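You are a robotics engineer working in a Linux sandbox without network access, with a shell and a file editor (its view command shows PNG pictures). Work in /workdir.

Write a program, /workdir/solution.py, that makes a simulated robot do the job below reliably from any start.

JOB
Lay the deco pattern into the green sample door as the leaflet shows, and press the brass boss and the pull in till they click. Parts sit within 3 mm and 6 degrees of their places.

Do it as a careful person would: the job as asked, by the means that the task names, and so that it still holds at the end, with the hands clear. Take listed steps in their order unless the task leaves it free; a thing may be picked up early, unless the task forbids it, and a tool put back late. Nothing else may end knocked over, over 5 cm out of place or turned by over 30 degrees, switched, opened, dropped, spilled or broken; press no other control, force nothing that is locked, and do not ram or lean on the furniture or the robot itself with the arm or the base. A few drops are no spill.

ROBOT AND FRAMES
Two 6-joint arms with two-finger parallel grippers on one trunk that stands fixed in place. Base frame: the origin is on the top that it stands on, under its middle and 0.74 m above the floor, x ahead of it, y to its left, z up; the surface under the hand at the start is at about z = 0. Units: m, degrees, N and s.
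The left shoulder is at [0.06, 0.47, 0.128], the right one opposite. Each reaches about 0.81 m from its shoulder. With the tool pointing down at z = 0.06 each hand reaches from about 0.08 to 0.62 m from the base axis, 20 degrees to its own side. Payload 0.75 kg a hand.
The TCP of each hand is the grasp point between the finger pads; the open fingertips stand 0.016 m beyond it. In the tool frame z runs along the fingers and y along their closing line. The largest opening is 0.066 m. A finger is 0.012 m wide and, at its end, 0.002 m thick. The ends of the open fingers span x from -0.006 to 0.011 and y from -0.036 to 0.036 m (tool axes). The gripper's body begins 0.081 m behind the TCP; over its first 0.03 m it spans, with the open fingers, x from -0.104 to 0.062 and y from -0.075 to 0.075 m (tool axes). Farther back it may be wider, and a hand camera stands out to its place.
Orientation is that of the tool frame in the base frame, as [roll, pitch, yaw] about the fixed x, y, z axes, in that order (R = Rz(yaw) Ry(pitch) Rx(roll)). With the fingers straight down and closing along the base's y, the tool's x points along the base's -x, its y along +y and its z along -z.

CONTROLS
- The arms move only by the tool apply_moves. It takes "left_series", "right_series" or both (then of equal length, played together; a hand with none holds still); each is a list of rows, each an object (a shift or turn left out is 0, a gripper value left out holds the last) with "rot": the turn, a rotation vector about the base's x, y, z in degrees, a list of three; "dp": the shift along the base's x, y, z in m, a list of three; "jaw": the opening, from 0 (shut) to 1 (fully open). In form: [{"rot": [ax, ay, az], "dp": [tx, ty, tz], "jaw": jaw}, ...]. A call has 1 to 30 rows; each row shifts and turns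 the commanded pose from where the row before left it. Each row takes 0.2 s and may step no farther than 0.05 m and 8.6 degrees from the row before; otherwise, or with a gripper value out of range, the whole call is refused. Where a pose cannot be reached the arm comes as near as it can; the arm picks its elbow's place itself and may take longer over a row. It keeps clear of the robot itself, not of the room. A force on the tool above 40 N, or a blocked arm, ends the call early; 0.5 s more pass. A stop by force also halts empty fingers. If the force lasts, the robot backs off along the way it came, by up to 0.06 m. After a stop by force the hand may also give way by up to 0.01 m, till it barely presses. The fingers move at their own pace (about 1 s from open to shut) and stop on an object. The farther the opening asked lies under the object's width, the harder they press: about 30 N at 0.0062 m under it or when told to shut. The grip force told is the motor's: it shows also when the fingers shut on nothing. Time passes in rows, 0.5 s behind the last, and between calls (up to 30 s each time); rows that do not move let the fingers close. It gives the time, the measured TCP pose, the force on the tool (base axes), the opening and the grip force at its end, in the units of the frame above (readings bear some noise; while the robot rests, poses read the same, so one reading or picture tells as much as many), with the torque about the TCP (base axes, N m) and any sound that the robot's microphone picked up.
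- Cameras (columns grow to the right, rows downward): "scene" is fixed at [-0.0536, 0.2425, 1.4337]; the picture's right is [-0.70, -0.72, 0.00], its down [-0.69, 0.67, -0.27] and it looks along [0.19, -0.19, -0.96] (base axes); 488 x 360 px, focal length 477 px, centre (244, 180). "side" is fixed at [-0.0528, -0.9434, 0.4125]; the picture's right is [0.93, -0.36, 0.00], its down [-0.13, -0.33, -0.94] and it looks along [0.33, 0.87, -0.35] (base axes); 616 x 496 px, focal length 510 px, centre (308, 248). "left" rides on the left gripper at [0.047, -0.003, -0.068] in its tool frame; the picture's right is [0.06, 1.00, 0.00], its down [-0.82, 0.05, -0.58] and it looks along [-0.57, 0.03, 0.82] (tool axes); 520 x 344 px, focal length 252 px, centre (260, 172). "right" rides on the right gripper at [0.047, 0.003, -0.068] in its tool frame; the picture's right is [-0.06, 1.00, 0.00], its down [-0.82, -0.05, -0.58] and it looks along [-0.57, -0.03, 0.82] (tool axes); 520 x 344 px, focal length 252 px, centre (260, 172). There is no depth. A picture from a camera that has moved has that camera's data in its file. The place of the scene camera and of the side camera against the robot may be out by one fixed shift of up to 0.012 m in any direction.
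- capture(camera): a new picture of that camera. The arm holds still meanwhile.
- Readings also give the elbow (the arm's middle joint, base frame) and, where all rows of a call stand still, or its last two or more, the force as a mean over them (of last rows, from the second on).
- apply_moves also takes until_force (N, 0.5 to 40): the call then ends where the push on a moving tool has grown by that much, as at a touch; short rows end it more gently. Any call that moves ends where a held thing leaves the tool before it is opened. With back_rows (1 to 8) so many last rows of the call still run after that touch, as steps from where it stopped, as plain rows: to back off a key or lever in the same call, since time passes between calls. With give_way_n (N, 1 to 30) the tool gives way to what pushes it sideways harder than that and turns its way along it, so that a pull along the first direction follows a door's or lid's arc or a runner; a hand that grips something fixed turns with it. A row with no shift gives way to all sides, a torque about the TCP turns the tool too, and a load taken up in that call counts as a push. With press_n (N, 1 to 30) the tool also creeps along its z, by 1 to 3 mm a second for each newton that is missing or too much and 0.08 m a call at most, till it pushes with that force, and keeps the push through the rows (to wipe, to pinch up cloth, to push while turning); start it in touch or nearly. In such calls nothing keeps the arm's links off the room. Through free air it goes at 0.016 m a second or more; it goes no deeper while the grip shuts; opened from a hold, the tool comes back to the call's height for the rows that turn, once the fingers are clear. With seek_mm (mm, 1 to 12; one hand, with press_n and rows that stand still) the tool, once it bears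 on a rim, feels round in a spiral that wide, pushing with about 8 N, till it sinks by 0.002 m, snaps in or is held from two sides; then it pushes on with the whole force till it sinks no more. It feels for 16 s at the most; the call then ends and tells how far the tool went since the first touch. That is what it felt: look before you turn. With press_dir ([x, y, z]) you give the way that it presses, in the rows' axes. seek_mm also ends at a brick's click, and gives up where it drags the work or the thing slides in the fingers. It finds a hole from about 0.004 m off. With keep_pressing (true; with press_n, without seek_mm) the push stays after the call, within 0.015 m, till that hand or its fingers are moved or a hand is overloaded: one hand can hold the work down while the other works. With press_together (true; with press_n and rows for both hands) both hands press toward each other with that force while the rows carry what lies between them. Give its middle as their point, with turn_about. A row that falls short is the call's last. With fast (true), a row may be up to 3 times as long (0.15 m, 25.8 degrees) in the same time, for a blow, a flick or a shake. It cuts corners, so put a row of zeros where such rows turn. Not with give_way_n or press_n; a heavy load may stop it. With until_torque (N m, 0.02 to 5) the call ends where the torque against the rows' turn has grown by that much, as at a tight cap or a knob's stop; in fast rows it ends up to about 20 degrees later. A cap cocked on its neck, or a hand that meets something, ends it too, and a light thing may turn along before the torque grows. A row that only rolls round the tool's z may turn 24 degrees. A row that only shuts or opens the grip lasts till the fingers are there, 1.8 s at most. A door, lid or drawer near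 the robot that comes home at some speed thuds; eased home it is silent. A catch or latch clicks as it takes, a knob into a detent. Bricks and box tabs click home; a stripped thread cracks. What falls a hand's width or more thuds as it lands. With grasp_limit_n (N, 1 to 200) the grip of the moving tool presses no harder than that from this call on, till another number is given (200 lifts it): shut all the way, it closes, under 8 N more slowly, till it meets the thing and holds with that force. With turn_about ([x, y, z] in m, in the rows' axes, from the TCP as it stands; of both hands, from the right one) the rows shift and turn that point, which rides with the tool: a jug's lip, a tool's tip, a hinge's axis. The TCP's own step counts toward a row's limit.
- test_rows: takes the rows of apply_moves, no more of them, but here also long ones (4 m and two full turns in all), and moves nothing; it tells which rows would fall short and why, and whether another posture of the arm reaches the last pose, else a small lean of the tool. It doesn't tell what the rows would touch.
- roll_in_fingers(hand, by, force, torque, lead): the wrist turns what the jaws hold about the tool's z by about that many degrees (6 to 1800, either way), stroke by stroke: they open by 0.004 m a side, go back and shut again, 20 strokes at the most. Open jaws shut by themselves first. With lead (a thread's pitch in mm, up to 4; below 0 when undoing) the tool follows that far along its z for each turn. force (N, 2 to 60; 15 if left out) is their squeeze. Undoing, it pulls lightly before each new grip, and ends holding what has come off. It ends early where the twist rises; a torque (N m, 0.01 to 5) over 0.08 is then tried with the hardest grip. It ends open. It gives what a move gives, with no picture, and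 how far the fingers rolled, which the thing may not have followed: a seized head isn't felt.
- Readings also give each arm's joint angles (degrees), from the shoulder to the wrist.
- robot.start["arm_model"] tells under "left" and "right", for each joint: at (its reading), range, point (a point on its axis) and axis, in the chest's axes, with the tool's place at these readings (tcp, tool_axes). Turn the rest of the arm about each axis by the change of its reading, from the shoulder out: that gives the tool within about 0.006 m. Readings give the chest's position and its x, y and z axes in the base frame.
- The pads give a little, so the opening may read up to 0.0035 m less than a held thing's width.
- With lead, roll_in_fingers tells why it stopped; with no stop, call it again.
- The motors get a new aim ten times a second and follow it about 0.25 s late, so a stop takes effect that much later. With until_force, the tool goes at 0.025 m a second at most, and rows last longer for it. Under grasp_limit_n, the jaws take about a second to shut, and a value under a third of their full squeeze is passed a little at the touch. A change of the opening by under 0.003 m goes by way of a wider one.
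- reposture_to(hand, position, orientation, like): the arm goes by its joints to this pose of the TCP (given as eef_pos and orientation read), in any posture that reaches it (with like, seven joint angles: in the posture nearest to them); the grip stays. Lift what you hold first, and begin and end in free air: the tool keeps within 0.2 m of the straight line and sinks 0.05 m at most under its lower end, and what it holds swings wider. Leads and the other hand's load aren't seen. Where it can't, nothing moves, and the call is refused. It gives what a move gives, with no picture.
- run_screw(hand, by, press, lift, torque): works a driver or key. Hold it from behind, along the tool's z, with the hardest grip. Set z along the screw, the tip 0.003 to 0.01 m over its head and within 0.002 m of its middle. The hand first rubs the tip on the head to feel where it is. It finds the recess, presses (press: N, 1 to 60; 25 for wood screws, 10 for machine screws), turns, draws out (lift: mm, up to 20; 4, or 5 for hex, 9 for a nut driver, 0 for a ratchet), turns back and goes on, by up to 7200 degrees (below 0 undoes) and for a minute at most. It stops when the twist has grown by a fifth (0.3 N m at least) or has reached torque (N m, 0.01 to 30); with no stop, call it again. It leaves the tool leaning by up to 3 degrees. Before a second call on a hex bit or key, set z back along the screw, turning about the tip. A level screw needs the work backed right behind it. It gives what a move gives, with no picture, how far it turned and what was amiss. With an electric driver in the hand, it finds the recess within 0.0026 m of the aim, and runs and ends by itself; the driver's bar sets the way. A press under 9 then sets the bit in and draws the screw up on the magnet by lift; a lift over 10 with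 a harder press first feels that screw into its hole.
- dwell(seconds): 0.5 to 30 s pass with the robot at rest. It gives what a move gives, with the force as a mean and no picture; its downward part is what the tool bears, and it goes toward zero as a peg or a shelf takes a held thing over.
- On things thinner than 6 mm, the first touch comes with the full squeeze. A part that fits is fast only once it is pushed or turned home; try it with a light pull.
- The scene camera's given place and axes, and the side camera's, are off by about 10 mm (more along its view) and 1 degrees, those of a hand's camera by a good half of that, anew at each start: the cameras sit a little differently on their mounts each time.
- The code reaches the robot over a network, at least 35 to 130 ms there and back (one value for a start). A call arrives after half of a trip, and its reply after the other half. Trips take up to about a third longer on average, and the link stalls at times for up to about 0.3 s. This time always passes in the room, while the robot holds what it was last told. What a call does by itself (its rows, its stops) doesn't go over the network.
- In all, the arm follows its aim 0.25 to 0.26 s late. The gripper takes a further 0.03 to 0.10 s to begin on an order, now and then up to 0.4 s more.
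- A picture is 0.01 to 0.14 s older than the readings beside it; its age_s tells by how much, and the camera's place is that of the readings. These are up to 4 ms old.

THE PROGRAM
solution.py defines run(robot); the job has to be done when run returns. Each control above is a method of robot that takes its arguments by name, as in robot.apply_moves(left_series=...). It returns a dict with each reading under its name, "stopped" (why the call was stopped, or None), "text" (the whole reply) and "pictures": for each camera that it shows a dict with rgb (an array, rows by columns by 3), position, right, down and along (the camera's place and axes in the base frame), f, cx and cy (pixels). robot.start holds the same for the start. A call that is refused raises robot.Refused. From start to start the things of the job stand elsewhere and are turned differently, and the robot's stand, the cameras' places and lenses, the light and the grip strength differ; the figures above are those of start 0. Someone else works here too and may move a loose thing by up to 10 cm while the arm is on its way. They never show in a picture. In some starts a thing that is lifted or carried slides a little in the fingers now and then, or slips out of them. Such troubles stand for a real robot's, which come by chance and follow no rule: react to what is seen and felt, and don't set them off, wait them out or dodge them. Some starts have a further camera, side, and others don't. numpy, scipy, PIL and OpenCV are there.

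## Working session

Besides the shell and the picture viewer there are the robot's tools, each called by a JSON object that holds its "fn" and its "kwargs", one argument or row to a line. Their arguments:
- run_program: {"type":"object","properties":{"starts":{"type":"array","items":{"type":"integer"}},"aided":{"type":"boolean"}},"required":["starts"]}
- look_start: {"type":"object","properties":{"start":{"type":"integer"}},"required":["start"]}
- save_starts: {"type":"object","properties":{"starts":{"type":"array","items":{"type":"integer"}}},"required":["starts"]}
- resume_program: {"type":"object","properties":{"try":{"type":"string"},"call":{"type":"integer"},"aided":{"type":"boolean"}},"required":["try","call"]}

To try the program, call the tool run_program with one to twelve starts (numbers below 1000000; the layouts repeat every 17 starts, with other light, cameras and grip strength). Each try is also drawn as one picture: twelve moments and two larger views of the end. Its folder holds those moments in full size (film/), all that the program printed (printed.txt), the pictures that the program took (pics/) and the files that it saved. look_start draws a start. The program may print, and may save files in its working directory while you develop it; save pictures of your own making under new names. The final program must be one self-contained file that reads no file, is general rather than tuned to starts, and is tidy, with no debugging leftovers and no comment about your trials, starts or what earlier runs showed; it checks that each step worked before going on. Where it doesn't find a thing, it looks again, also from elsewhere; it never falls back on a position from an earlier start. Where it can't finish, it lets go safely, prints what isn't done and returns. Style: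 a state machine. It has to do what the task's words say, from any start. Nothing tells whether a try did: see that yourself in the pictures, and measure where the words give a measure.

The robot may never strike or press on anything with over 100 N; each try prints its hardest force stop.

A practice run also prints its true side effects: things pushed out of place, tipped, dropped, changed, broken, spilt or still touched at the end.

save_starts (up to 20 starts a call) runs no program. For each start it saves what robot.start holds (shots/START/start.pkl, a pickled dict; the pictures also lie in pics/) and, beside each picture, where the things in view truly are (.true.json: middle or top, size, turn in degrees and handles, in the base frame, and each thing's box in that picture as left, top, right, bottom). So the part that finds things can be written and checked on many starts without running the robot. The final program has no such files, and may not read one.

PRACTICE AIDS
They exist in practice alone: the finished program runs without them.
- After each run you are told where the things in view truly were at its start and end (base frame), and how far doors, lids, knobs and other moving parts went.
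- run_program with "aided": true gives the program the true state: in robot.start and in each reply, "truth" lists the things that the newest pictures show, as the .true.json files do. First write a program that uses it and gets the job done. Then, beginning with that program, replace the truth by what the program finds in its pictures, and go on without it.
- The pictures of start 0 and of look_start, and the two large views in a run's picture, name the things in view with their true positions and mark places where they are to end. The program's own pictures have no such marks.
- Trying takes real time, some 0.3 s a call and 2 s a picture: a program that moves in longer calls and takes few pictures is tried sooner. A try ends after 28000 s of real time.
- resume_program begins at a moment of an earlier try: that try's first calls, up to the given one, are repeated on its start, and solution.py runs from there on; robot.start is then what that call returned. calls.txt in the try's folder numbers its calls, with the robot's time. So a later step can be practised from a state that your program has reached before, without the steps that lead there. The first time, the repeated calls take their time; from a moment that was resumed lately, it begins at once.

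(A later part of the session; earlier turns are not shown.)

```bash
cd /workdir && cat src/40_kin.py src/50_hand.py
```

```text
# ----------------------------------------------------------------------- kinematics

class Linkage:
    """The geometry of one arm: waist, shoulder, elbow and a three-joint wrist."""

    def __init__(self, start, side):
        model = start["arm_model"][side]
        points = np.array(model["point"])
        self.shoulder = points[1] + start["chest position"]
        self.upper = norm(points[3] - points[1])
        self.fore = norm(points[5] - points[3])
        self.hand = norm(model["tcp"] - points[5])

    def polar(self, tool):
        """A pose as waist angle, wrist radius and height, roll, and lean (two, after the roll)."""
        x, y, height = tool[:3, 3] - self.hand * tool[:3, 2] - self.shoulder
        waist = np.arctan2(y, x)
        turn = rot_z(-waist) @ tool[:3, :3] @ DOWN
        axis = np.array([turn[2, 1], -turn[2, 0], 0.0])
        lean = unit(axis) * np.arctan2(norm(axis), turn[2, 2])
        return np.array([waist, np.hypot(x, y), height, yaw_of(turn @ rot(-lean)), *lean[:2]])

    def from_polar(self, polar):
        waist, radius, height, roll, sway, lean = polar
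        turn = rot_z(waist + roll) @ rot([sway, lean, 0]) @ DOWN
        wrist = self.shoulder + [radius * np.cos(waist), radius * np.sin(waist), height]
        return pose(turn, wrist + self.hand * turn[:, 2])

    def drawn_in(self, tool, radius=np.inf):
        """The pose with its wrist no farther out than this radius, and within reach."""
        polar = self.polar(tool)
        polar[1] = min(polar[1], radius, np.sqrt((self.upper + self.fore - 6 * MM) ** 2 - polar[2] ** 2))
        return self.from_polar(polar)

    def joints(self, tool):
        """A point on each joint's axis, and these axes."""
        wrist = tool[:3, 3] - self.hand * tool[:3, 2]
        span = wrist - self.shoulder
        reach = norm(span)
        level = unit(np.array([-span[1], span[0], 0.0]))
        cosine = (self.upper ** 2 + reach ** 2 - self.fore ** 2) / (2 * self.upper * reach)
        elbow = self.shoulder + self.upper * rot(-level * np.arccos(min(cosine, 1))) @ unit(span)
        forearm = unit(wrist - elbow)
        pitch = unit(np.cross(forearm, tool[:3, 2]))
        return (np.array([self.shoulder, self.shoulder, elbow, wrist, wrist, wrist]),
                np.array([UP, level, level, forearm, pitch, tool[:3, 2]]))

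    def jacobian(self, tool):
        """The twist of the tool (base axes, about the TCP) for a turn of each joint."""
        points, axes = self.joints(tool)
        return np.vstack([axes.T, np.cross(axes, tool[:3, 3] - points).T])

    def turned(self, tool, angles):
        """The pose after each joint has turned by its angle."""
        points, axes = self.joints(tool)
        for point, axis, angle in zip(points[::-1], axes[::-1], angles[::-1]):
            tool = pose(rot(angle * axis), point) @ shift(*-point) @ tool
        return tool

    def strain(self, tools, easy_reach):
        """How awkward poses are: 0 for easy ones, infinite for those beyond the arm's limits."""
        along = tools[..., :3, 2]
        span = tools[..., :3, 3] - self.hand * along - self.shoulder
        reach, stretched = norm(span), self.upper + self.fore
        outward = unit(span * [1, 1, 0])
        slope = np.arcsin(span[..., 2] / reach) - np.arccos(np.minimum(reach / stretched, 1))
        forearm = np.cos(slope)[..., None] * outward + np.sin(slope)[..., None] * UP
        pitch_axis = unit(np.cross(forearm, along))
        level, closing = np.cross(UP, outward), tools[..., :3, 1]
        bend, swivel = angle_between(forearm, along), angle_between(pitch_axis, level)
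        roll = np.maximum(angle_between(pitch_axis, closing), angle_between(level, closing))
        within = ((reach < stretched - 5 * MM) & (reach > 0.12) & (outward[..., 0] > -0.8)
                  & (bend > 15 * DEG) & (bend < 118 * DEG) & (swivel < 80 * DEG) & (roll < 162 * DEG))
        cost = (np.maximum(reach - easy_reach, 0) / 0.03) ** 2 + (roll / 2.6) ** 4 + swivel ** 2
        return np.where(within, cost, np.inf)

    def loads(self, tool):
        """Roughly the torque of the arm's own weight on each joint, in N m."""
        points, axes = self.joints(tool)
        shoulder, elbow, wrist = points[1:4]
        weights = ((1, 8.0, (shoulder + 2 * elbow) / 3), (2, 6.0, (elbow + wrist) / 2),
                   (5, 7.0, (wrist + tool[:3, 3]) / 2 - 0.01 * tool[:3, 0]))
        torques = np.zeros(6)
        for last, weight, centre in weights:
            torques[:last + 1] -= weight * (np.cross(centre - points, UP) * axes).sum(1)[:last + 1]
        return torques


class Calibration:
    """How an arm's true pose departs from its readings, learnt from views of the door."""

    # joint offsets, give of shoulder and elbow per N m, the camera's seat on the hand
    PRIOR = np.r_[np.array([1.5, 1.2, 1.2, 3.5, 2.5, 3.0, 0.1, 0.1]) * DEG,
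                  spread(0.35, [0.5, 0.5, 0.8])]

    def __init__(self, linkage, mount):
        self.linkage, self.first_mount = linkage, mount
        self.values = np.zeros(len(self.PRIOR))
        self.sightings = []

    def true_tool(self, reading, values=None):
        values = self.values if values is None else values
        offsets = values[:6].copy()
        offsets[1:3] += values[6:8] * self.linkage.loads(reading)[1:3]
        twist = self.linkage.jacobian(reading) @ offsets
        return pose(rot(twist[:3]) @ reading[:3, :3], reading[:3, 3] + twist[3:])

    def reading_for(self, tool):
        reading = tool
        for _ in range(3):
            reading = tool @ inv(self.true_tool(reading)) @ reading
        return reading

    def mount(self, values=None):
        twist = (self.values if values is None else values)[8:]
        return shift(*TIP) @ from_twist(twist) @ shift(*-TIP) @ self.first_mount

    def learn(self, reading, door_in_camera, door):
        """Take in one more sighting; gives the door's pose that suits them all."""
        self.sightings.append((reading, door_in_camera))

        def misses(x):
            rows = []
            for tool, seen in self.sightings:
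                true = self.true_tool(tool, x[3:])
                miss = to_twist(inv(flat_pose(*x[:3])) @ true @ self.mount(x[3:]) @ seen)
                rows.append(np.r_[miss / spread(0.3, [1.5, 1.5, 1]),
                                  (true[:2, 3] - tool[:2, 3]) / (15 * MM)])
            return np.array(rows)

        x = np.r_[door[:2, 3], yaw_of(door), self.values]
        prior = np.diag(np.r_[0, 0, 0, 1 / self.PRIOR])
        for turn in range(4):
            now = misses(x)
            trust = (1 + (now[:, :6] ** 2).mean(1, keepdims=True) * (turn > 0)) ** -0.5
            slopes = [(trust * (misses(x + 1e-5 * axis) - now) / 1e-5).ravel()
                      for axis in np.eye(len(x))]
            x = x - np.linalg.lstsq(np.vstack([np.transpose(slopes), prior]),
                                    np.r_[(trust * now).ravel(), prior @ x], rcond=None)[0]
        self.values = x[3:]
        return flat_pose(*x[:3])


# ---------------------------------------------------------------------------- hands

class Stopped(Exception):
    """A call of the robot ended early."""


def stride(start, end):
    """The turn (base axes) and the shift from one pose to another."""
    return np.r_[rot_vector(end[:3, :3] @ start[:3, :3].T), end[:3, 3] - start[:3, 3]]


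def rows_along(poses):
    strides = [stride(start, end) for start, end in zip(poses, poses[1:])]
    return [{"rot": (step[:3] / DEG).tolist(), "dp": step[3:].tolist()} for step in strides]


def rest(rows):
    return [{"dp": [0.0, 0.0, 0.0]} for _ in range(rows)]


class Hand:
    """One arm with its gripper and camera. Its poses are true ones, in the common frame."""

    def __init__(self, robot, side):
        self.robot, self.side = robot, side
        self.sign = 1 if side == "left" else -1
        self.linkage = Linkage(robot.start, side)
        self.clicked = False
        self.parked = False
        self.held = None  # the pose in the tool frame of the part in the fingers
        self.note(robot.start)
        picture = robot.start["pictures"][side]
        self.given_mount = inv(self.reading) @ camera_pose(picture)
        self.calibration = Calibration(self.linkage, self.find_mount(picture))
        self.base = np.eye(4)  # where this arm's own base frame lies in the common one

    def note(self, reply):
        turn = Rotation.from_euler("xyz", reply[f"{self.side}_orientation"], degrees=True)
        self.reading = pose(turn.as_matrix(), reply[f"{self.side}_eef_pos"])
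        self.opening = reply[f"{self.side}_grip_width"]
        self.fell_short = any("out of reach" in key for key in reply)
        for sound in re.findall("snap|click|pop", str(reply.get("heard"))):
            self.clicked = sound != "pop"

    def find_mount(self, picture):
        """The camera's pose on the tool, from where the fingers show in its picture."""
        given = self.given_mount
        fit = fit_model(View(picture, given), finger_marks(self.opening), np.eye(4),
                        spread(0.6, [5, 4, 7]), pivot=shift(*given[:3, 3]))
        return inv(fit.frame) @ given

    @property
    def tool(self):
        return self.base @ self.calibration.true_tool(self.reading)

    def look(self):
        picture = self.robot.capture(camera=self.side)["pictures"][self.side]
        self.reading = camera_pose(picture) @ inv(self.given_mount)
        tool = self.tool
        view = View(picture, tool @ self.calibration.mount())
        view.mask_fingers(tool, self.opening)
        return view

    def posture(self, waist, radius, height, lean=0, roll=0):
        """A pose from degrees and metres, mirrored for the right arm, leaning as the wrist allows."""
        tools = np.array([self.linkage.from_polar(
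            [self.sign * waist * DEG, radius, height, self.sign * roll * DEG, 0, (lean - less) * DEG])
            for less in range(0, 30, 3)])
        return self.base @ tools[np.isinf(self.linkage.strain(tools, 1)).argmin()]

    def bearing(self, point):
        """The waist angle (as for a posture) and the distance of a point."""
        x, y, _ = point - self.linkage.shoulder
        return self.sign * np.arctan2(y, x) / DEG, np.hypot(x, y)

    def drawn_in(self, tool, radius=np.inf):
        return self.base @ self.linkage.drawn_in(inv(self.base) @ tool, radius)

    def path(self, goals, step=35 * MM):
        """Readings that lead through these poses, swinging about the waist between them."""
        poses = [self.reading]
        for goal in goals:
            start = self.linkage.polar(poses[-1])
            end = self.linkage.polar(self.calibration.reading_for(inv(self.base) @ goal))
            for count in range(1, 200):
                leg = [self.linkage.from_polar(polar) for polar in np.linspace(start, end, count + 1)]
                strides = np.array([stride(a, b) for a, b in zip(leg, leg[1:])])
                if norm(strides[:, :3]).max() < 8.4 * DEG and norm(strides[:, 3:]).max() < step:
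                    break
            poses += leg[1:]
        return poses

    def reaches(self, *goals):
        """Whether the robot itself finds this way clear of its body and within its limits."""
        poses = self.path([self.drawn_in(goal) for goal in goals])
        poses = poses[:1] + poses[:0:-(1 + len(poses) // 30)][::-1]
        reply = self.robot.test_rows(**{f"{self.side}_series": rows_along(poses)})
        return f"{self.side} hand would fall short" not in reply

    def play(self, rows, **options):
        for first in range(0, len(rows), 30):
            reply = self.robot.apply_moves(**{f"{self.side}_series": rows[first:first + 30]}, **options)
            self.note(reply)
            if reply["stopped"]:
                raise Stopped(reply["stopped"])

    def move(self, *goals, opening=None, step=35 * MM):
        rows = rows_along(self.path([self.drawn_in(goal) for goal in goals], step)) + rest(2)
        if opening is not None:
            rows[0]["jaw"] = min(opening / WIDEST, 1.0)
        self.play(rows)

    def turn_joints(self, *stages):
        """Turn the joints through these angles, each set counted from where they are now."""
        poses = [self.reading]
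        for start, end in zip((np.zeros(6), *stages), stages):
            count = 1 + int(abs(end - start).sum() / (3 * DEG))
            poses += [self.linkage.turned(self.reading, angles)
                      for angles in np.linspace(start, end, count + 1)[1:]]
        self.play(rows_along(poses) + rest(2))

    def grip(self, opening):
        self.play([{"jaw": min(opening / WIDEST, 1.0)}])

    def draw_back(self, distance):
        self.move(self.tool @ shift(z=-distance), step=15 * MM)

    def let_go(self, spare):
        self.held = None
        self.grip(self.opening + spare)
```

```bash
cd /workdir && cat src/55_room.py
```

```text
# ------------------------------------------------------------------------- planning

# The gripper's body with its camera, and the fingers, in the tool frame.
BODY_LOW, BODY_HIGH = np.array([-0.104, -0.075, -0.14]), np.array([0.062, 0.075, -0.081])
CAMERA = np.array([0.06, 0, -0.05])
BODY = np.array([*product(*map(np.linspace, BODY_LOW, BODY_HIGH, (4, 4, 2))), CAMERA])
FINGERS = MM * np.array([(x, side * thick, z) for side in (1, -1) for xs, thick, z in (
    ((-3, 7), 2, 16), ((-7, 9), 6, 6), ((-14, 13), 14, -14)) for x in xs])
SPARE = 20 * MM  # how much wider than a part the fingers open to take it


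def finger_points(openings):
    return FINGERS + np.multiply.outer(openings / 2, np.sign(FINGERS) * [0, 1, 0])


def at_poses(frames, points):
    """The points as they lie at each of many poses."""
    return points @ np.swapaxes(frames[..., :3, :3], -1, -2) + frames[..., None, :3, 3]


def gap_between(tools, openings, others, other_openings):
    """How near the fingers and bodies of two grippers come to each other."""
    def one_way(frames, own_openings, openings):
        x, y, z = np.moveaxis(at_poses(frames, finger_points(own_openings)), -1, 0)
        back, out = TIP[2] - z, abs(y) - openings[..., None] / 2
        fingers = np.max([abs(x - TIP[0]) - 6 * MM - 0.3 * back, -out, out - 2 * MM - 0.4 * back, -back], 0)
        body = at_poses(frames, BODY)
        bodies = np.minimum(norm(body - body.clip(BODY_LOW, BODY_HIGH)), norm(body - CAMERA) - 30 * MM)
        return np.minimum(fingers.min(-1), bodies.min(-1) - 20 * MM)

    relative = np.linalg.inv(others) @ tools
    return np.minimum(one_way(relative, openings, other_openings),
                      one_way(np.linalg.inv(relative), other_openings, openings))


def crowding(gaps):
    """The cost of passing this close to something."""
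    return np.where(gaps > 1 * MM, (np.maximum(12 * MM - gaps, 0) / (6 * MM)) ** 2, np.inf)


class Room:
    """What is known of the things on the table."""

    def __init__(self, hands):
        self.shoulders = [hand.linkage.shoulder for hand in hands]
        self.door = self.leaflet = None
        self.seated = {}  # {pocket: its part's pose in the door's frame}
        self.sightings = []
        self.tried = []  # the parts as they lay each time a hand set out for one

    def tries(self, part):
        return sum(other.kind is part.kind and overlap(part, other) for other in self.tried)

    def loose(self):
        """The parts believed to lie about, the surest first."""
        def support(part):
            return sum(other.merit for other in self.sightings
                       if other.kind is part.kind and overlap(part, other))

        ranked = apart(sorted(self.sightings, key=lambda part: (-support(part), -part.merit)))
        wanted = Counter(pocket.kind for pocket in POCKETS if pocket not in self.seated)
        parts = []
        for part in ranked:
            if wanted[part.kind] > 0 and self.tries(part) < 10:
                wanted[part.kind] -= 1
                parts.append(part)
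        return parts

    def missing(self):
        """The kinds of which fewer parts are known than are still needed."""
        wanted = Counter(pocket.kind for pocket in POCKETS if pocket not in self.seated)
        return list(wanted - Counter(part.kind for part in self.loose()))

    def inlaid(self):
        return [Part(pocket.kind, self.door @ frame) for pocket, frame in self.seated.items()]

    def forget(self, part):
        self.sightings = [other for other in self.sightings if not overlap(part, other)]

    def fixture_gap(self, points):
        """How far points are from the robot's own feet and from the leaflet."""
        z = points[..., 2]
        gaps = [norm(points[..., :2]) - np.where(z < 0.05, 0.055, 0.03)]
        for shoulder in self.shoulders:
            radius = norm(points[..., :2] - shoulder[:2])
            gaps += [np.maximum(radius - wide, z - high)
                     for wide, high in ((0.1, 0.045), (0.07, 0.085), (0.04, 0.15))]
        if self.leaflet is not None:
            x, y, _ = np.moveaxis(apply(inv(self.leaflet), points), -1, 0)
            gaps.append(np.max([z * np.sin(LEAFLET_LEAN) - x * np.cos(LEAFLET_LEAN),
                                abs(y) - LEAFLET_WIDTH / 2, z - LEAFLET_HEIGHT], axis=0))
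        return np.min(gaps, axis=0)

    def gap(self, points, parts=()):
        """How far points are from the fixtures, the door and these parts."""
        door = np.maximum(DOOR_SLAB.distance(apply(inv(self.door), points)), points[..., 2] - DOOR_TOP)
        return np.min([self.fixture_gap(points), door]
                      + [part.kind.gap(apply(inv(part.frame), points)) for part in parts], axis=0)

    def is_open_table(self, points):
        level = points * [1, 1, 0]
        return (self.gap(level) > 0) & (points[..., 0] > -0.1) & (abs(points[..., 1]) < 0.72)

    def costs(self, hand, tools, widths, parts, easy_reach):
        """How bad it is for a hand to be at each of these poses, open for a part this wide."""
        costs = hand.linkage.strain(inv(hand.base) @ tools, easy_reach)
        possible = np.isfinite(costs)
        openings = np.broadcast_to(widths + SPARE, costs.shape)[possible]
        body, fingers = at_poses(tools[possible], BODY), at_poses(tools[possible], finger_points(openings))
        costs[possible] += crowding(np.minimum(
            np.minimum(self.gap(body, parts), body[..., 2]).min(-1) - 8 * MM,
            np.minimum(self.gap(fingers, parts), 3 * fingers[..., 2]).min(-1)))
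        return costs


# A way to move a part. `fetch` and `hold` are the tool's poses in the part's frame, before and
# after the fingers shut. The goal is its seat in the pocket, or a place on the table from which
# it is easier to take there, or None if it has to be turned over first.
Plan = namedtuple("Plan", "cost part hand fetch hold width goal pocket relayed")
FETCH_REACH, FINE_REACH = 0.555, 0.525  # up to where the arm is steady enough for either
RELAY_COST = 4.0


def cheapest(plans):
    return min(plans, key=lambda plan: plan.cost)


class Planner:
    """Chooses the part, the hand and the hold."""

    def __init__(self, hands, room):
        self.hands, self.room = hands, room
        self.shunned = []  # (hand, pose of its tool, penalty, how near counts as the same)

    def shun(self, hand, tool, out_of_reach=False):
        """Note that something didn't work with the tool at this pose."""
        self.shunned.append((hand, tool, 30, 0.08) if out_of_reach else (hand, tool, 3, 0.2))

    def other(self, hand):
        return self.hands[hand is self.hands[0]]

    def others(self, part):
        return [other for other in self.room.loose() if not overlap(part, other)] + self.room.inlaid()

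    def costs(self, hand, tools, widths, parts=(), easy_reach=FINE_REACH):
        costs = self.room.costs(hand, tools, widths, parts, easy_reach)
        for shunning, tool, penalty, likeness in self.shunned:
            if shunning is hand:
                costs += penalty * ((abs(tools - tool) * [1, 1, 1, 4]).max((-1, -2)) < likeness)
        return costs

    def fetches(self, hand, part, grips):
        """For each hold, the best pose to fetch the part in, and its cost."""
        tools = part.frame @ grips.fetches
        costs = self.costs(hand, tools, grips.widths[:, None], self.others(part), FETCH_REACH)
        costs += (SWAYS / (8 * DEG)) ** 2
        costs[tools[..., 2, 2] > -np.cos(55 * DEG)] = np.inf
        return grips.fetches[np.arange(len(costs)), costs.argmin(1)], costs.min(1) + grips.costs

    def seats(self, hand, pocket):
        """The ways in which a part fits a pocket, and their costs in each hold."""
        seats, grips = self.room.door @ pocket.seat @ pocket.kind.symmetries, pocket.kind.grips
        return seats, self.costs(hand, seats[:, None] @ grips.holds, grips.widths)

    def free_places(self, part):
        """Level poses on the table at which a part is clear of everything else."""
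        spots = np.array(list(product(np.arange(0.1, 0.56, 0.04), np.arange(-0.48, 0.5, 0.04), [0])))
        around = spots[:, None] + np.insert(circle(part.kind.radius, 12), 2, 0, axis=1)
        others = self.others(part)
        room = np.minimum(self.room.gap(around, others).min(1), self.room.gap(spots, others) - 15 * MM)
        return np.array([flat_pose(x, y, yaw * DEG) for (x, y, _), yaw
                         in product(spots[room >= min(15 * MM, np.sort(room)[-5])], range(0, 360, 30))])

    def stopovers(self, part, pocket):
        """For each hand and hold: the best place to set a part down, and the cost from there on."""
        frames, grips = self.free_places(part), part.kind.grips
        there = {hand: self.costs(hand, frames[:, None] @ grips.holds, grips.widths, (), FETCH_REACH)
                 for hand in self.hands}
        onward = np.min([(costs + grips.costs + self.seats(hand, pocket)[1].min(0)).min(1)
                         for hand, costs in there.items()], axis=0)
        onward = np.minimum(onward, 50) + RELAY_COST + norm(frames[:, :2, 3] - part.frame[:2, 3])
        totals = {hand: costs + onward[:, None] for hand, costs in there.items()}
        return {hand: (frames[total.argmin(0)], total.min(0)) for hand, total in totals.items()}

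    def direct(self, part, pocket):
        """The best way to take a part and put it into a pocket without letting go."""
        plans, grips = [], part.kind.grips
        for hand in self.hands:
            fetches, fetch_costs = self.fetches(hand, part, grips)
            seats, costs = self.seats(hand, pocket)
            seat, hold = np.unravel_index((costs + fetch_costs).argmin(), costs.shape)
            plans.append(Plan(costs[seat, hold] + fetch_costs[hold], part, hand, fetches[hold],
                              grips.holds[hold], grips.widths[hold], seats[seat], pocket, False))
        return cheapest(plans)

    def relay(self, part, pocket):
        """The best way to set a part down on the table where it can be taken in a better hold."""
        plans, grips = [], part.kind.grips
        for hand, (places, costs) in self.stopovers(part, pocket).items():
            fetches, fetch_costs = self.fetches(hand, part, grips)
            hold = (costs + fetch_costs).argmin()
            plans.append(Plan(costs[hold] + fetch_costs[hold], part, hand, fetches[hold],
                              grips.holds[hold], grips.widths[hold], places[hold], pocket, True))
        return cheapest(plans)

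    def meetings(self, giver, kind, hold, width):
        """Poses in the air at which the other hand can take a held part, and their costs in each hold.

        The two tools point down and toward each other, like the arms of a V."""
        grips = kind.grips
        down, across = (unit(hold[:3, 2] + sign * grips.holds[:, :3, 2]) for sign in (1, -1))
        axes = np.tile(np.eye(4), (len(down), 1, 1))
        axes[:, :3, :3] = np.stack([np.cross(down, across) * -giver.sign, across * -giver.sign, -down], 1)
        frames = np.array([shift(x, 0, z) @ turned_by(y=tip) @ axes for x, z, tip
                           in product((0.22, 0.3), (0.2, 0.27, 0.34), (-15, 0, 15))])
        costs = (self.costs(giver, frames @ hold, width) + 5 * frames[..., 2, 3]
                 + self.costs(self.other(giver), frames @ grips.holds, grips.widths))
        costs[:, grips.holds[:, :3, 2] @ hold[:3, 2] < -0.9] = np.inf
        gaps = gap_between(hold, np.array(width + 6 * MM), grips.holds, grips.widths + SPARE)
        return frames, costs + 2 * crowding(gaps) + grips.costs / 2

    def turn_over(self, part, pocket):
        """The best way to pick up a part that isn't face up, so that the other hand can take it."""
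        plans, grips = [], part.kind.odd_grips
        for hand in self.hands:
            fetches, costs = self.fetches(hand, part, grips)
            for hold in np.argsort(costs)[:12]:
                meeting = self.meetings(hand, part.kind, grips.holds[hold], grips.widths[hold])[1].min()
                plans.append(Plan(costs[hold] + meeting + 2 * RELAY_COST, part, hand, fetches[hold],
                                  grips.holds[hold], grips.widths[hold], None, pocket, True))
        return cheapest(plans)

    def take_over(self, plan):
        """The other hand's plan for taking a held part, with that part at the pose where they meet."""
        kind, taker, grips = plan.part.kind, self.other(plan.hand), plan.part.kind.grips
        frames, costs = self.meetings(plan.hand, kind, inv(plan.hand.held), plan.width)
        places, onward = self.stopovers(plan.part, plan.pocket)[taker]
        meeting, hold = np.unravel_index((costs + onward).argmin(), costs.shape)
        return Plan(costs[meeting, hold] + onward[hold], Part(kind, frames[meeting, hold]), taker,
                    grips.holds[hold], grips.holds[hold], grips.widths[hold], places[hold], plan.pocket, True)

    def put_aside(self, plan):
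        """Where to set down a held part, the same way up as it lay."""
        kind, frame = plan.part.kind, plan.part.frame
        x, y, _ = kind.middle_at(frame)
        frames = self.free_places(plan.part) @ shift(-x, -y, -apply(frame, kind.corners)[:, 2].min()) @ frame
        costs = self.costs(plan.hand, frames @ inv(plan.hand.held), plan.width)
        return frames[(np.minimum(costs, 50) + norm(frames[:, :2, 3] - (x, y))).argmin()]

    def best(self, pockets, parts):
        """Share out the parts among these pockets, and plan the easiest move."""
        plans = [[self.direct(part, pocket) for pocket in pockets] for part in parts]
        costs = np.array([[min(plan.cost, 20) + norm(plan.goal[:2, 3] - plan.part.frame[:2, 3])
                           for plan in line] for line in plans])
        tries = [self.room.tries(part) for part in parts]
        part, pocket = min(zip(*linear_sum_assignment(costs)),
                           key=lambda pair: costs[pair] + 2 * max(tries[pair[0]] - 2, 0))
        plan, part, pocket = plans[part][pocket], parts[part], pockets[pocket]
        if plan.cost > RELAY_COST + 4:
            plan = cheapest([plan, self.relay(part, pocket)])
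        return plan if np.isfinite(plan.cost) else self.turn_over(part, pocket)
```

```bash
cd /workdir && sed -n 1,300p src/60_job.py
```

```text
# -------------------------------------------------------------------------- the job

# Postures: waist angle, wrist radius and height, lean, roll.
PARKED = (25, 0.22, 0.33)
SURVEY = ([(waist, 0.28, 0.24, 35) for waist in (25, -2, -29, -56, -83, -110)]
          + [(-95, 0.3, 0.33, 15)] + [(waist, 0.36, 0.33, 15) for waist in (-78, -56, -34, -12, 10)])
TRAVEL_HEIGHT = 75 * MM  # of the fingertips
STAND_OFF = shift(10 * MM, 0, -80 * MM)  # from where a part is looked at before it is taken
PATIENCE = 25  # troubles after which the job is given up
ENTRY = 3 * MM  # how far above its seat a part is as it enters the pocket
HOVER = 9 * MM  # how far above that it waits while it is aimed
EMPTY = 1.2 * MM  # fingers that shut farther than this hold nothing

# Joint angles from the waist to the tool. Each joint stops short of its command by its friction,
# so for fine moves all of them back off first and arrive from the same side.
SHOULDER = np.array([0, 1.0, 0, 0, 0, 0])  # lowers the hand
BACK_OFF = np.array([0.6, -2.5, -1.0, 1.0, 1.0, 1.5]) * DEG
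LAG = np.array([0.2, 0, -0.2, 0, 0.25, 0.2]) * DEG
LIFT = -5 * DEG * SHOULDER
WIGGLE = np.array([0.5, 0, 0.35, 0, 0.7, 1.0]) * DEG


def door_views(waist, distance):
    """Postures for seeing a door at this bearing, as unlike each other as may be."""
    far = min(distance, 0.53)
    return [(waist + 3, far - 0.1, 0.2, 15), (waist - 12, far - 0.07, 0.2, 0, -60),
            (waist + 8, far, 0.17, 0, -140), (waist + 3, far - 0.02, 0.16, 0, 100),
            (waist + 15, 0.26, 0.35, 15), (waist - 8, 0.26, 0.35, 15), (waist - 25, 0.26, 0.35, 15)]


def locate_door(view, near, seated):
    """The door's pose from a view that is known only roughly, or None."""
    yaws = yaw_of(near) + np.arange(-12, 13, 2) * DEG
    guess = guess_door(view, near[:2, 3] - 0.3, near[:2, 3] + 0.3, yaws)
    if guess is None:
        return None
    fit = fit_model(view, door_marks(apply(inv(guess), view.eye), seated), guess,
                    spread([2.5, 2.5, 2], [8, 8, 12]))
    return fit.frame if fit.quality > 0.72 and fit.count > 200 else None


def turned_like(kind, frame, wanted):
    """Of the poses in which a part looks the same, the one nearest to `wanted`."""
    turn = yaw_of(inv(frame) @ wanted)
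    if kind.turns:
        turn = round(turn * kind.turns / (2 * np.pi)) * 2 * np.pi / kind.turns
    return frame @ flat_pose(0, 0, turn)


def misfit(kind, frame, seat):
    """How far the worst corner of a part lies beside its seat, and above it."""
    corners = np.insert(kind.outline, 2, 0, axis=1)
    offsets = apply(inv(seat) @ turned_like(kind, frame, seat), corners) - corners
    return norm(offsets[:, :2]).max(), offsets[:, 2].max()


def is_seated(kind, frame, seat):
    beside, above = misfit(kind, frame, seat)
    return beside < 3.5 * MM and above < 2.4 * MM


def looks_seated(view, kind, seat):
    """Whether a view from afar leaves no doubt that a part lies in its seat."""
    fit = fit_closely(view, kind, seat, spread(1.5, [1.5, 1.5, 0.5]))
    beside, above = misfit(kind, fit.frame, seat)
    return fit.quality > 0.55 and fit.count > 40 and beside < 2 * MM and above < 3 * MM


def see_loose(view, part, doubt=1):
    """Fit a part that is about to be taken."""
    sigma = spread([0.5, 0.5, 1.5], 2) if lies_ready(part.frame) else doubt * spread(1.5, 2.2)
    fit = fit_closely(view, part.kind, part.frame, sigma, shift(*part.kind.middle_at(part.frame)))
    return fit._replace(frame=turned_like(part.kind, fit.frame, part.frame))


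def identify(view, part):
    """The pose of a part that is seen from near by, whichever way its face is turned; or None."""
    fit = see_loose(view, part, doubt=3)
    over = see_loose(view, Part(part.kind, fit.frame @ part.kind.flip), doubt=2)
    if evidence(over) > evidence(fit) + 4:
        fit = over
    return fit.frame if fit.quality > 0.55 else None


def displacement(points, before, after):
    return norm(apply(after, points) - apply(before, points)).max()


class Job:
    """The state machine. Each state is a method that returns the next one."""

    def __init__(self, robot):
        self.robot = robot
        self.hands = [Hand(robot, side) for side in ("left", "right")]
        self.room = Room(self.hands)
        self.planner = Planner(self.hands, self.room)
        self.door_guesses = self.guess_doors()
        self.plan = None
        self.giving = None  # while a part changes hands, the plan of the hand that has it
        self.door = None  # the door as the working hand has last seen it
        self.doubted = []  # pockets that need a closer look
        self.counts = Counter()

    def run(self):
        state = self.find_door
        while state:
            try:
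                state = state()
            except (Stopped, self.robot.Refused) as trouble:
                print(f"Trouble: {trouble}")
                state = self.recover if self.again("troubles", PATIENCE + 10) else None
        empty = [pocket.name for pocket in POCKETS if pocket not in self.room.seated]
        print("Not done: " + ", ".join(empty) if empty else "The pattern is complete.")

    def again(self, what, limit):
        """Count one more attempt at something, and tell whether it is within the limit."""
        self.counts[what] += 1
        return self.counts[what] <= limit

    # ---- moving about

    def park(self, but=None):
        for hand in self.hands:
            if hand is not but and not hand.parked:
                self.travel(hand, hand.posture(*PARKED), WIDEST)
                hand.parked = True

    def routes(self, hand, goal):
        """Ways to a pose, over the parts and round the pole and the leaflet, the safest first."""
        def raised(tool, height, radius=np.inf):
            return hand.drawn_in(shift(z=max(height - apply(tool, TIP)[2], 0)) @ tool, radius)

        def risk(route):
            tools = np.array([hand.calibration.true_tool(reading) for reading in hand.path(route)])
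            points = at_poses(hand.base @ tools, np.vstack([BODY, load]))
            nearness = np.maximum(25 * MM - self.room.fixture_gap(points).min(1), 0) / (5 * MM)
            return (nearness ** 2).sum() + 5 * np.isinf(hand.linkage.strain(tools, 1)).sum()

        swing = WIDEST / 2 if hand.held is None else self.plan.part.kind.radius + 15 * MM
        load = np.insert(circle(swing, 8), 2, 0, axis=1) + TIP
        start, end = raised(hand.tool, TRAVEL_HEIGHT), raised(goal, TRAVEL_HEIGHT)
        routes = [[start, raised(start, height, radius), raised(end, height, radius), end, goal]
                  for height, radius in product((TRAVEL_HEIGHT, 2 * TRAVEL_HEIGHT), (np.inf, 0.42, 0.32))]
        risks = [risk(route) + 3 * detour for detour, route in enumerate(routes)]
        return [routes[index] for index in np.argsort(risks) if risks[index] < min(risks) + 50]

    def travel(self, hand, goal, opening=None):
        hand.parked = False
        if apply(hand.tool, TIP)[2] < TRAVEL_HEIGHT - 15 * MM:
            hand.move(shift(z=TRAVEL_HEIGHT - apply(hand.tool, TIP)[2]) @ hand.tool, step=20 * MM)
        routes = self.routes(hand, goal)
        hand.move(*next((route for route in routes if hand.reaches(*route)), routes[0]), opening=opening)

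    def can_reach(self, hand, tool, by_way_of):
        """Whether the arm gets to this pose; if it doesn't, the pose isn't planned again."""
        if any(hand.reaches(*route, tool @ shift(z=4 * MM)) for route in self.routes(hand, by_way_of)[:2]):
            return True
        self.planner.shun(hand, tool, out_of_reach=True)
        return False

    def look_from(self, hand, posture):
        self.park(but=hand)
        self.travel(hand, hand.posture(*posture), WIDEST if hand.held is None else None)
        return hand.look()

    # ---- seeing

    def guess_doors(self):
        """Rough places of the door: from the fixed cameras, and then from the hands'."""
        def views():
            for camera in ("scene", "side"):
                if camera in self.robot.start["pictures"]:
                    picture = self.robot.capture(camera=camera)["pictures"][camera]
                    yield View(picture, camera_pose(picture))
            for hand, waist in product(self.hands, (-45, -70)):
                yield self.look_from(hand, (waist, 0.3, 0.35, 15))

        for view in views():
            door = guess_door(view, (0.05, -0.4), (0.6, 0.4), np.arange(-30, 31, 3) * DEG)
            if door is not None:
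                yield door

    def overlook(self, hand):
        """A view of the whole door from above, and the door's pose in it or None."""
        room = self.room
        view = self.look_from(hand, door_views(*hand.bearing(room.door[:3, 3]))[0])
        return view, locate_door(view, room.door, room.seated)

    def see_door(self, view, doubt=1):
        """Bring the door's pose up to date from a close view; tells whether it was seen."""
        marks = door_marks(apply(inv(self.door), view.eye), self.room.seated)
        fit = fit_model(view, marks, self.door, doubt * spread(0.7, 2.5), shift(*self.plan.hand.tool[:3, 3]))
        if fit.quality > 0.5:
            self.door = fit.frame
        return fit.quality > 0.5

    def see_held(self, view, doubt=1):
        """Bring the held part's pose up to date, allowing for its having slid in the fingers."""
        kind, hand = self.plan.part.kind, self.plan.hand
        guess, pivot = hand.tool @ hand.held, hand.tool @ shift(*TIP)
        fit = fit_part(view, kind, guess, spread([0.4, 0.7, 0.4], [0.5, 0.5, 0.7]), pivot)
        slid = fit_closely(view, kind, guess, spread([0.5, 6, 4], [5, 1, 4]), pivot)
        if slid.quality > fit.quality + 0.04 / doubt ** 2:
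            fit = slid
        if fit.quality > 0.45:
            hand.held = inv(hand.tool) @ fit.frame
        return fit.quality > 0.45

    def see_both(self, doubt=1):
        """The held part's pose, with the door's brought up to date."""
        hand = self.plan.hand
        view = hand.look()
        if hand.opening < EMPTY or not self.see_held(view, doubt):
            raise Stopped("the part isn't where it was in the fingers")
        frame = hand.tool @ hand.held
        if not self.see_door(view.without(self.plan.part.kind, frame), doubt):
            raise Stopped("the door isn't where it was")
        return frame

    def part_is_at(self, frame):
        self.plan = self.plan._replace(part=Part(self.plan.part.kind, frame))

    @property
    def fetch(self):
        return self.plan.part.frame @ self.plan.fetch

    @property
    def seat(self):
        return self.door @ inv(self.room.door) @ self.plan.goal

    # ---- fine moves

    def straddle(self):
        """Bring the open fingers round the part; tells whether it lies well between them."""
        hand, bias = self.plan.hand, np.zeros(3)
        for _ in range(3):
            for back, step in ((30 * MM, 35 * MM), (0, 15 * MM)):
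                hand.move(shift(*-bias) @ self.fetch @ shift(z=-back),
                          opening=self.plan.width + SPARE, step=step)
                fit = see_loose(hand.look(), self.plan.part)
                if fit.quality < 0.55:
                    break
                self.part_is_at(fit.frame)
            miss = apply(hand.tool, TIP) - apply(self.fetch, TIP)
            off = miss @ self.plan.part.frame[:3, :3]
            if fit.quality >= 0.55 and norm(off[:2]) < 4.5 * MM and abs(off[2]) < 3 * MM:
                return True
            hopeless = fit.quality < 0.55 or hand.fell_short
            hand.draw_back(70 * MM)
            if hopeless:
                break
            bias += 0.6 * miss
        self.planner.shun(hand, self.fetch)
        return False

    def shut(self):
        """Shut the fingers; tells whether they hold something as thick as the part."""
        plan, hand = self.plan, self.plan.hand
        slack = to_twist(inv(self.fetch) @ hand.tool) * [0, 1, 0, 1, 0, 1]
        hand.grip(0)
        if not 0.3 * plan.width < hand.opening < plan.width + 4 * MM:
            self.planner.shun(hand, self.fetch)
            hand.grip(max(hand.opening, plan.width) + SPARE)
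            hand.draw_back(70 * MM)
            return False
        hand.held, hand.clicked = inv(plan.hold @ from_twist(slack)), False
        return True

    def correction(self, frame):
        """For a held part: the joint angles that bring it to the pocket's mouth, how far off it
        would be if the shoulder alone lowered it, that angle, and the shoulder's lever."""
        hand, kind = self.plan.hand, self.plan.part.kind
        mouth = turned_like(kind, self.seat, frame) @ shift(z=ENTRY)
        tool = inv(hand.base) @ hand.tool
        slopes = np.transpose([
            to_twist(inv(tool @ hand.held) @ hand.linkage.turned(tool, 1e-4 * axis) @ hand.held) / 1e-4
            for axis in np.eye(6)])
        wanted = to_twist(inv(frame) @ mouth)
        weights = 1 / np.r_[1 * DEG, 1 * DEG, 0.2 * MM / kind.radius, 0.2 * MM, 0.2 * MM, 0.2 * MM]
        angles = np.linalg.lstsq(np.vstack([weights[:, None] * slopes, np.diag(1 - SHOULDER) / (2 * DEG)]),
                                 np.r_[weights * wanted, np.zeros(6)], rcond=None)[0]
        drop = wanted[5] / slopes[5, 1]
        left = wanted - drop * slopes[:, 1]
        return angles, norm(left[3:5]) + abs(left[2]) * kind.radius, drop, -slopes[5, 1]

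    def creep(self, angles):
        """Turn the joints by these angles, lifting first and arriving from the usual side."""
        self.plan.hand.turn_joints(SHOULDER * (min(angles[1], 0) + BACK_OFF[1]), angles + BACK_OFF,
                                   angles + BACK_OFF, angles + BACK_OFF / 3, angles)

    def rub(self, angles):
        """Slide the part on the pocket's rim by these joint angles, and wiggle it there."""
        turns = np.linspace(0, 2.5, 21)[:, None] * 2 * np.pi * [1, 0, 1, 0, 1, 1.6]
        sizes = WIGGLE * np.interp(range(21), (0, 6, 12, 20), (0.4, 1, 1, 0.4))[:, None]
        circling = sizes * np.sin(turns + np.pi / 2 * np.array([0, 0, 1, 0, 1, 0]))
        self.plan.hand.turn_joints(*(angles + LAG + circling), angles + LAG)

    def is_home(self, frame):
        kind = self.plan.part.kind
```

```bash
cd /workdir && sed -n 300,600p src/60_job.py
```

```text
        kind = self.plan.part.kind
        return kind.clicks and self.plan.hand.clicked or is_seated(kind, frame, self.seat)

    # ---- states: getting to know the room

    def find_door(self):
        self.park()
        self.room.door = next(self.door_guesses, None)
        if self.room.door is None:
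            print("The door wasn't found.")
            return self.finish
        return self.calibrate

    def calibrate(self):
        """Learn each arm's errors from views of the door, and agree on where the door is."""
        doors = []
        for hand in self.hands:
            door = self.room.door
            hand.calibration.sightings.clear()
            for posture in door_views(*hand.bearing(door[:3, 3])):
                view = self.look_from(hand, posture)
                seen = locate_door(view, door, {})
                if seen is not None:
                    door = hand.calibration.learn(hand.reading, inv(view.frame) @ seen, door)
            if len(hand.calibration.sightings) < 3:
                return self.find_door
            doors.append(door)
        self.room.door = levelled(np.mean(doors, axis=0))
        for hand, door in zip(self.hands, doors):
            hand.base = self.room.door @ inv(door)
        return self.survey

    def survey(self):
        """Look over the whole table, each time from other angles."""
        room = self.room
        lost = room.missing() if self.counts["surveys"] else []
        offset = 8 * (self.counts["surveys"] % 3)
        views = [self.look_from(hand, (waist + offset, *others))
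                 for hand in self.hands[::-1] for waist, *others in SURVEY]
        self.counts["surveys"] += 1
        if room.leaflet is None:
            room.leaflet = find_leaflet(views, room.door)
        room.sightings = [part for view in views for part in find_parts(view, room)]
        for kind, view in product(lost, views):
            room.sightings += find_fallen(view, room, kind)
        return self.choose

    # ---- states: fetching a part

    def choose(self):
        room = self.room
        if self.counts["troubles"] > PATIENCE:
            return self.finish
        for number, step in enumerate(STEPS):
            pockets = [pocket for pocket in step if pocket not in room.seated]
            if not pockets or not self.again(("plans", number), 25 + 10 * len(step)):
                continue
            if step[0].kind in room.missing() and self.again(("searches", number), 2):
                return self.survey
            parts = [part for part in room.loose() if part.kind is step[0].kind]
            if parts:
                self.plan = self.planner.best(pockets, parts)
                room.tried.append(self.plan.part)
                return self.approach if np.isfinite(self.plan.cost) else self.look_around
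        return self.inspect

    def approach(self):
        """Look at the part from above; plan anew if it doesn't lie as was thought."""
        room, hand, part = self.room, self.plan.hand, self.plan.part
        self.park(but=hand)
        if not self.can_reach(hand, self.fetch, self.fetch @ STAND_OFF):
            return self.choose
        self.travel(hand, self.fetch @ STAND_OFF, WIDEST)
        view = hand.look()
        found = find_parts(view, room)
        room.sightings += found
        room.forget(part)
        here = next((other for other in found if overlap(part, other) and lies_ready(part.frame)), part)
        frame = identify(view, here._replace(frame=turned_like(here.kind, here.frame, part.frame)))
        if frame is None:
            return self.look_around
        room.sightings.append(Part(here.kind, levelled(frame) if lies_ready(frame) else frame))
        if here.kind is not part.kind or displacement(part.kind.corners, part.frame, frame) > 15 * MM:
            return self.choose
        self.part_is_at(frame)
        return self.grasp

    def look_around(self):
        """The part isn't as it was thought to be: look for it round about, lying in any way."""
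        room, part = self.room, self.plan.part
        print(f"Looking for the {part.kind.name}.")
        room.forget(part)
        hand = min(self.hands, key=lambda hand: hand.bearing(part.frame[:3, 3])[1])
        waist, distance = hand.bearing(part.frame[:3, 3])
        for turn, lean in ((0, 20), (18, 25), (-18, 25)):
            view = self.look_from(hand, (waist + turn, np.clip(distance - 0.03, 0.18, 0.48), 0.28, lean))
            room.sightings += find_parts(view, room) + find_fallen(view, room, part.kind)
        return self.choose

    def grasp(self):
        if not (self.straddle() and self.shut()):
            return self.look_around
        self.counts["grasps"] += 1
        self.room.forget(self.plan.part)
        return self.carry

    def carry(self):
        plan, hand = self.plan, self.plan.hand
        self.park(but=hand)
        if plan.goal is None:
            return self.offer
        self.travel(hand, shift(z=35 * MM) @ plan.goal @ inv(hand.held))
        self.door = self.room.door
        return self.set_down if plan.relayed else self.insert

    # ---- states: turning a part face up

    def offer(self):
        """Hold the part out in the air, with its face toward the other hand."""
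        hand, plan = self.plan.hand, self.planner.take_over(self.plan)
        if not np.isfinite(plan.cost) or not self.again(("offers", self.counts["grasps"]), 8):
            return self.put_back
        tool = plan.part.frame @ inv(hand.held)
        if not self.can_reach(hand, tool, tool):
            return self.offer
        self.travel(hand, tool)
        self.see_held(hand.look(), doubt=2)
        self.giving, self.plan = self.plan, plan
        self.part_is_at(hand.tool @ hand.held)
        return self.take

    def take(self):
        """Take the part out of the other hand."""
        hand, giver, part = self.plan.hand, self.giving.hand, self.plan.part
        if self.can_reach(hand, self.fetch, self.fetch @ STAND_OFF):
            self.travel(hand, self.fetch @ STAND_OFF, WIDEST)
            frame = identify(hand.look(), part)
            if frame is None:
                self.planner.shun(hand, self.fetch)
            elif frame[:3, 2] @ part.frame[:3, 2] < 0:  # its plain side shows
                giver.held = giver.held @ part.kind.flip
            else:
                self.part_is_at(frame)
                if self.straddle() and self.shut():
                    self.giving = None
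                    self.part_is_at(self.plan.goal)
                    giver.let_go(SPARE)
                    giver.draw_back(70 * MM)
                    return self.carry
        self.plan, self.giving = self.giving, None
        return self.carry

    def put_back(self):
        self.plan = self.plan._replace(goal=self.planner.put_aside(self.plan), relayed=True)
        return self.carry

    def set_down(self):
        hand, goal = self.plan.hand, self.plan.goal
        self.see_held(hand.look(), doubt=2)
        hand.move(shift(z=20 * MM) @ goal @ inv(hand.held))
        hand.move(shift(z=-2 * MM) @ goal @ inv(hand.held), step=10 * MM)
        self.room.sightings.append(Part(self.plan.part.kind, goal))
        hand.let_go(SPARE)
        hand.turn_joints(LIFT)
        return self.choose

    # ---- states: laying a part in

    def insert(self):
        """Aim the part from just above its pocket, and lower it by the shoulder alone."""
        hand, kind = self.plan.hand, self.plan.part.kind
        frame = self.see_both(doubt=2)
        for _ in range(6):
            for aiming in range(7):
                angles, off, drop, lever = self.correction(frame)
                ready = aiming and off < (0.5 + 0.3 * aiming) * MM and 3 * MM < drop * lever < 2 * HOVER
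                if ready:
                    break
                gain = 1 if off > 3 * MM or drop * lever > 2 * HOVER else 0.6
                self.creep(gain * (angles - SHOULDER * HOVER / lever))
                frame = self.see_both()
            if not ready:
                continue
            lowering = SHOULDER * (drop + (ENTRY + 3 * MM) / lever)
            hand.turn_joints(lowering / 2, lowering)
            frame = self.see_both()
            for _ in range(2):
                if not self.is_home(frame) and misfit(kind, frame, self.seat)[0] < 4.5 * MM:
                    self.rub(self.correction(frame)[0])
                    frame = self.see_both()
            if self.is_home(frame):
                return self.press if kind.clicks else self.release
            self.creep(-lowering)
            frame = self.see_both()
        self.planner.shun(hand, self.plan.goal @ self.plan.hold)
        return self.put_back

    def press(self):
        """Press the part home; if the fingers slide down it, take it higher up."""
        hand = self.plan.hand
        for force in (10, 16, 20, 24):
            if not hand.clicked and force > 16:
                hand.grip(hand.opening + SPARE)
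                hand.turn_joints(LIFT)
                hand.move(shift(z=2 * MM) @ self.seat @ self.plan.hold, step=10 * MM)
                hand.grip(0)
            if not hand.clicked:
                hand.play(rest(8), press_n=force, press_dir=[0, 0, -1])
        return self.release

    def release(self):
        """Open the fingers as wide as the neighbours allow, and lift them the way they came."""
        hand, pocket = self.plan.hand, self.plan.pocket
        self.room.seated[pocket] = pocket.seat @ shift(z=-0.5 * MM)
        hand.let_go((14 if pocket.kind in (RING, TEAL, CREAM) else 26) * MM)
        hand.turn_joints(LIFT / 2, LIFT * 1.3)
        return self.check

    def check(self):
        """Look from close above whether the part lies in its pocket."""
        hand, kind, pocket = self.plan.hand, self.plan.part.kind, self.plan.pocket
        for back in (shift(z=-45 * MM), shift(12 * MM, 0, -55 * MM)):
            hand.move(self.seat @ self.plan.hold @ back, opening=WIDEST)
            view = hand.look()
            self.see_door(view.without(kind, self.seat))
            fit = fit_closely(view, kind, self.seat, spread(1.5, [1.5, 1.5, 2.5]))
            if hand.clicked if kind.clicks else fit.quality > 0.5 and is_seated(kind, fit.frame, self.seat):
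                print(f"The {pocket.name} is in.")
                return self.choose
        print(f"The {pocket.name} isn't in yet.")
        del self.room.seated[pocket]
        self.room.sightings.append(Part(kind, see_loose(view, Part(kind, fit.frame), doubt=4).frame))
        return self.choose

    # ---- states: trouble, and the end

    def recover(self):
        """Find out whether the hand still has its part, and go on from there."""
        if self.giving:
            self.plan.hand.let_go(SPARE)
            self.plan.hand.draw_back(70 * MM)
            self.plan, self.giving = self.giving, None
        if self.plan is None or self.plan.hand.held is None:
            return self.choose if self.counts["surveys"] else self.find_door
        hand, kind = self.plan.hand, self.plan.part.kind
        hand.play(rest(2))
        if hand.opening < EMPTY:
            print(f"The {kind.name} has slipped out.")
            self.part_is_at(hand.tool @ hand.held)
            hand.held = None
            return self.look_around
        if kind.clicks and hand.clicked and not self.plan.relayed:
            return self.release
        retry = self.again(("carries", self.counts["grasps"]), 2) and self.counts["troubles"] <= PATIENCE
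        return self.follow_door if retry else self.put_back

    def follow_door(self):
        """Allow for the door's having been moved."""
        if not self.plan.relayed:
            _, door = self.overlook(self.plan.hand)
            if door is not None and displacement(DOOR_SLAB.rim.points, self.room.door, levelled(door)) > 10 * MM:
                self.door = levelled(door)
                self.plan, self.room.door = self.plan._replace(goal=self.seat), self.door
        return self.carry

    def inspect(self):
        """Look over the door for parts that may have been knocked out of their pockets."""
        room = self.room
        if not self.doubted and self.again("inspections", 1):
            self.doubted = [pocket for pocket in room.seated if not pocket.kind.clicks]
            for hand in self.hands:
                view, door = self.overlook(hand)
                if door is not None:
                    self.doubted = [pocket for pocket in self.doubted
                                    if not looks_seated(view, pocket.kind, door @ room.seated[pocket])]
        if not self.doubted:
            return self.finish
        pocket = self.doubted.pop()
        self.plan = self.planner.direct(Part(pocket.kind, room.door @ pocket.seat), pocket)
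        self.park(but=self.plan.hand)
        self.travel(self.plan.hand, self.plan.goal @ self.plan.hold @ STAND_OFF, WIDEST)
        self.door = room.door
        return self.check

    def finish(self):
        self.park()


def run(robot):
    Job(robot).run()
```

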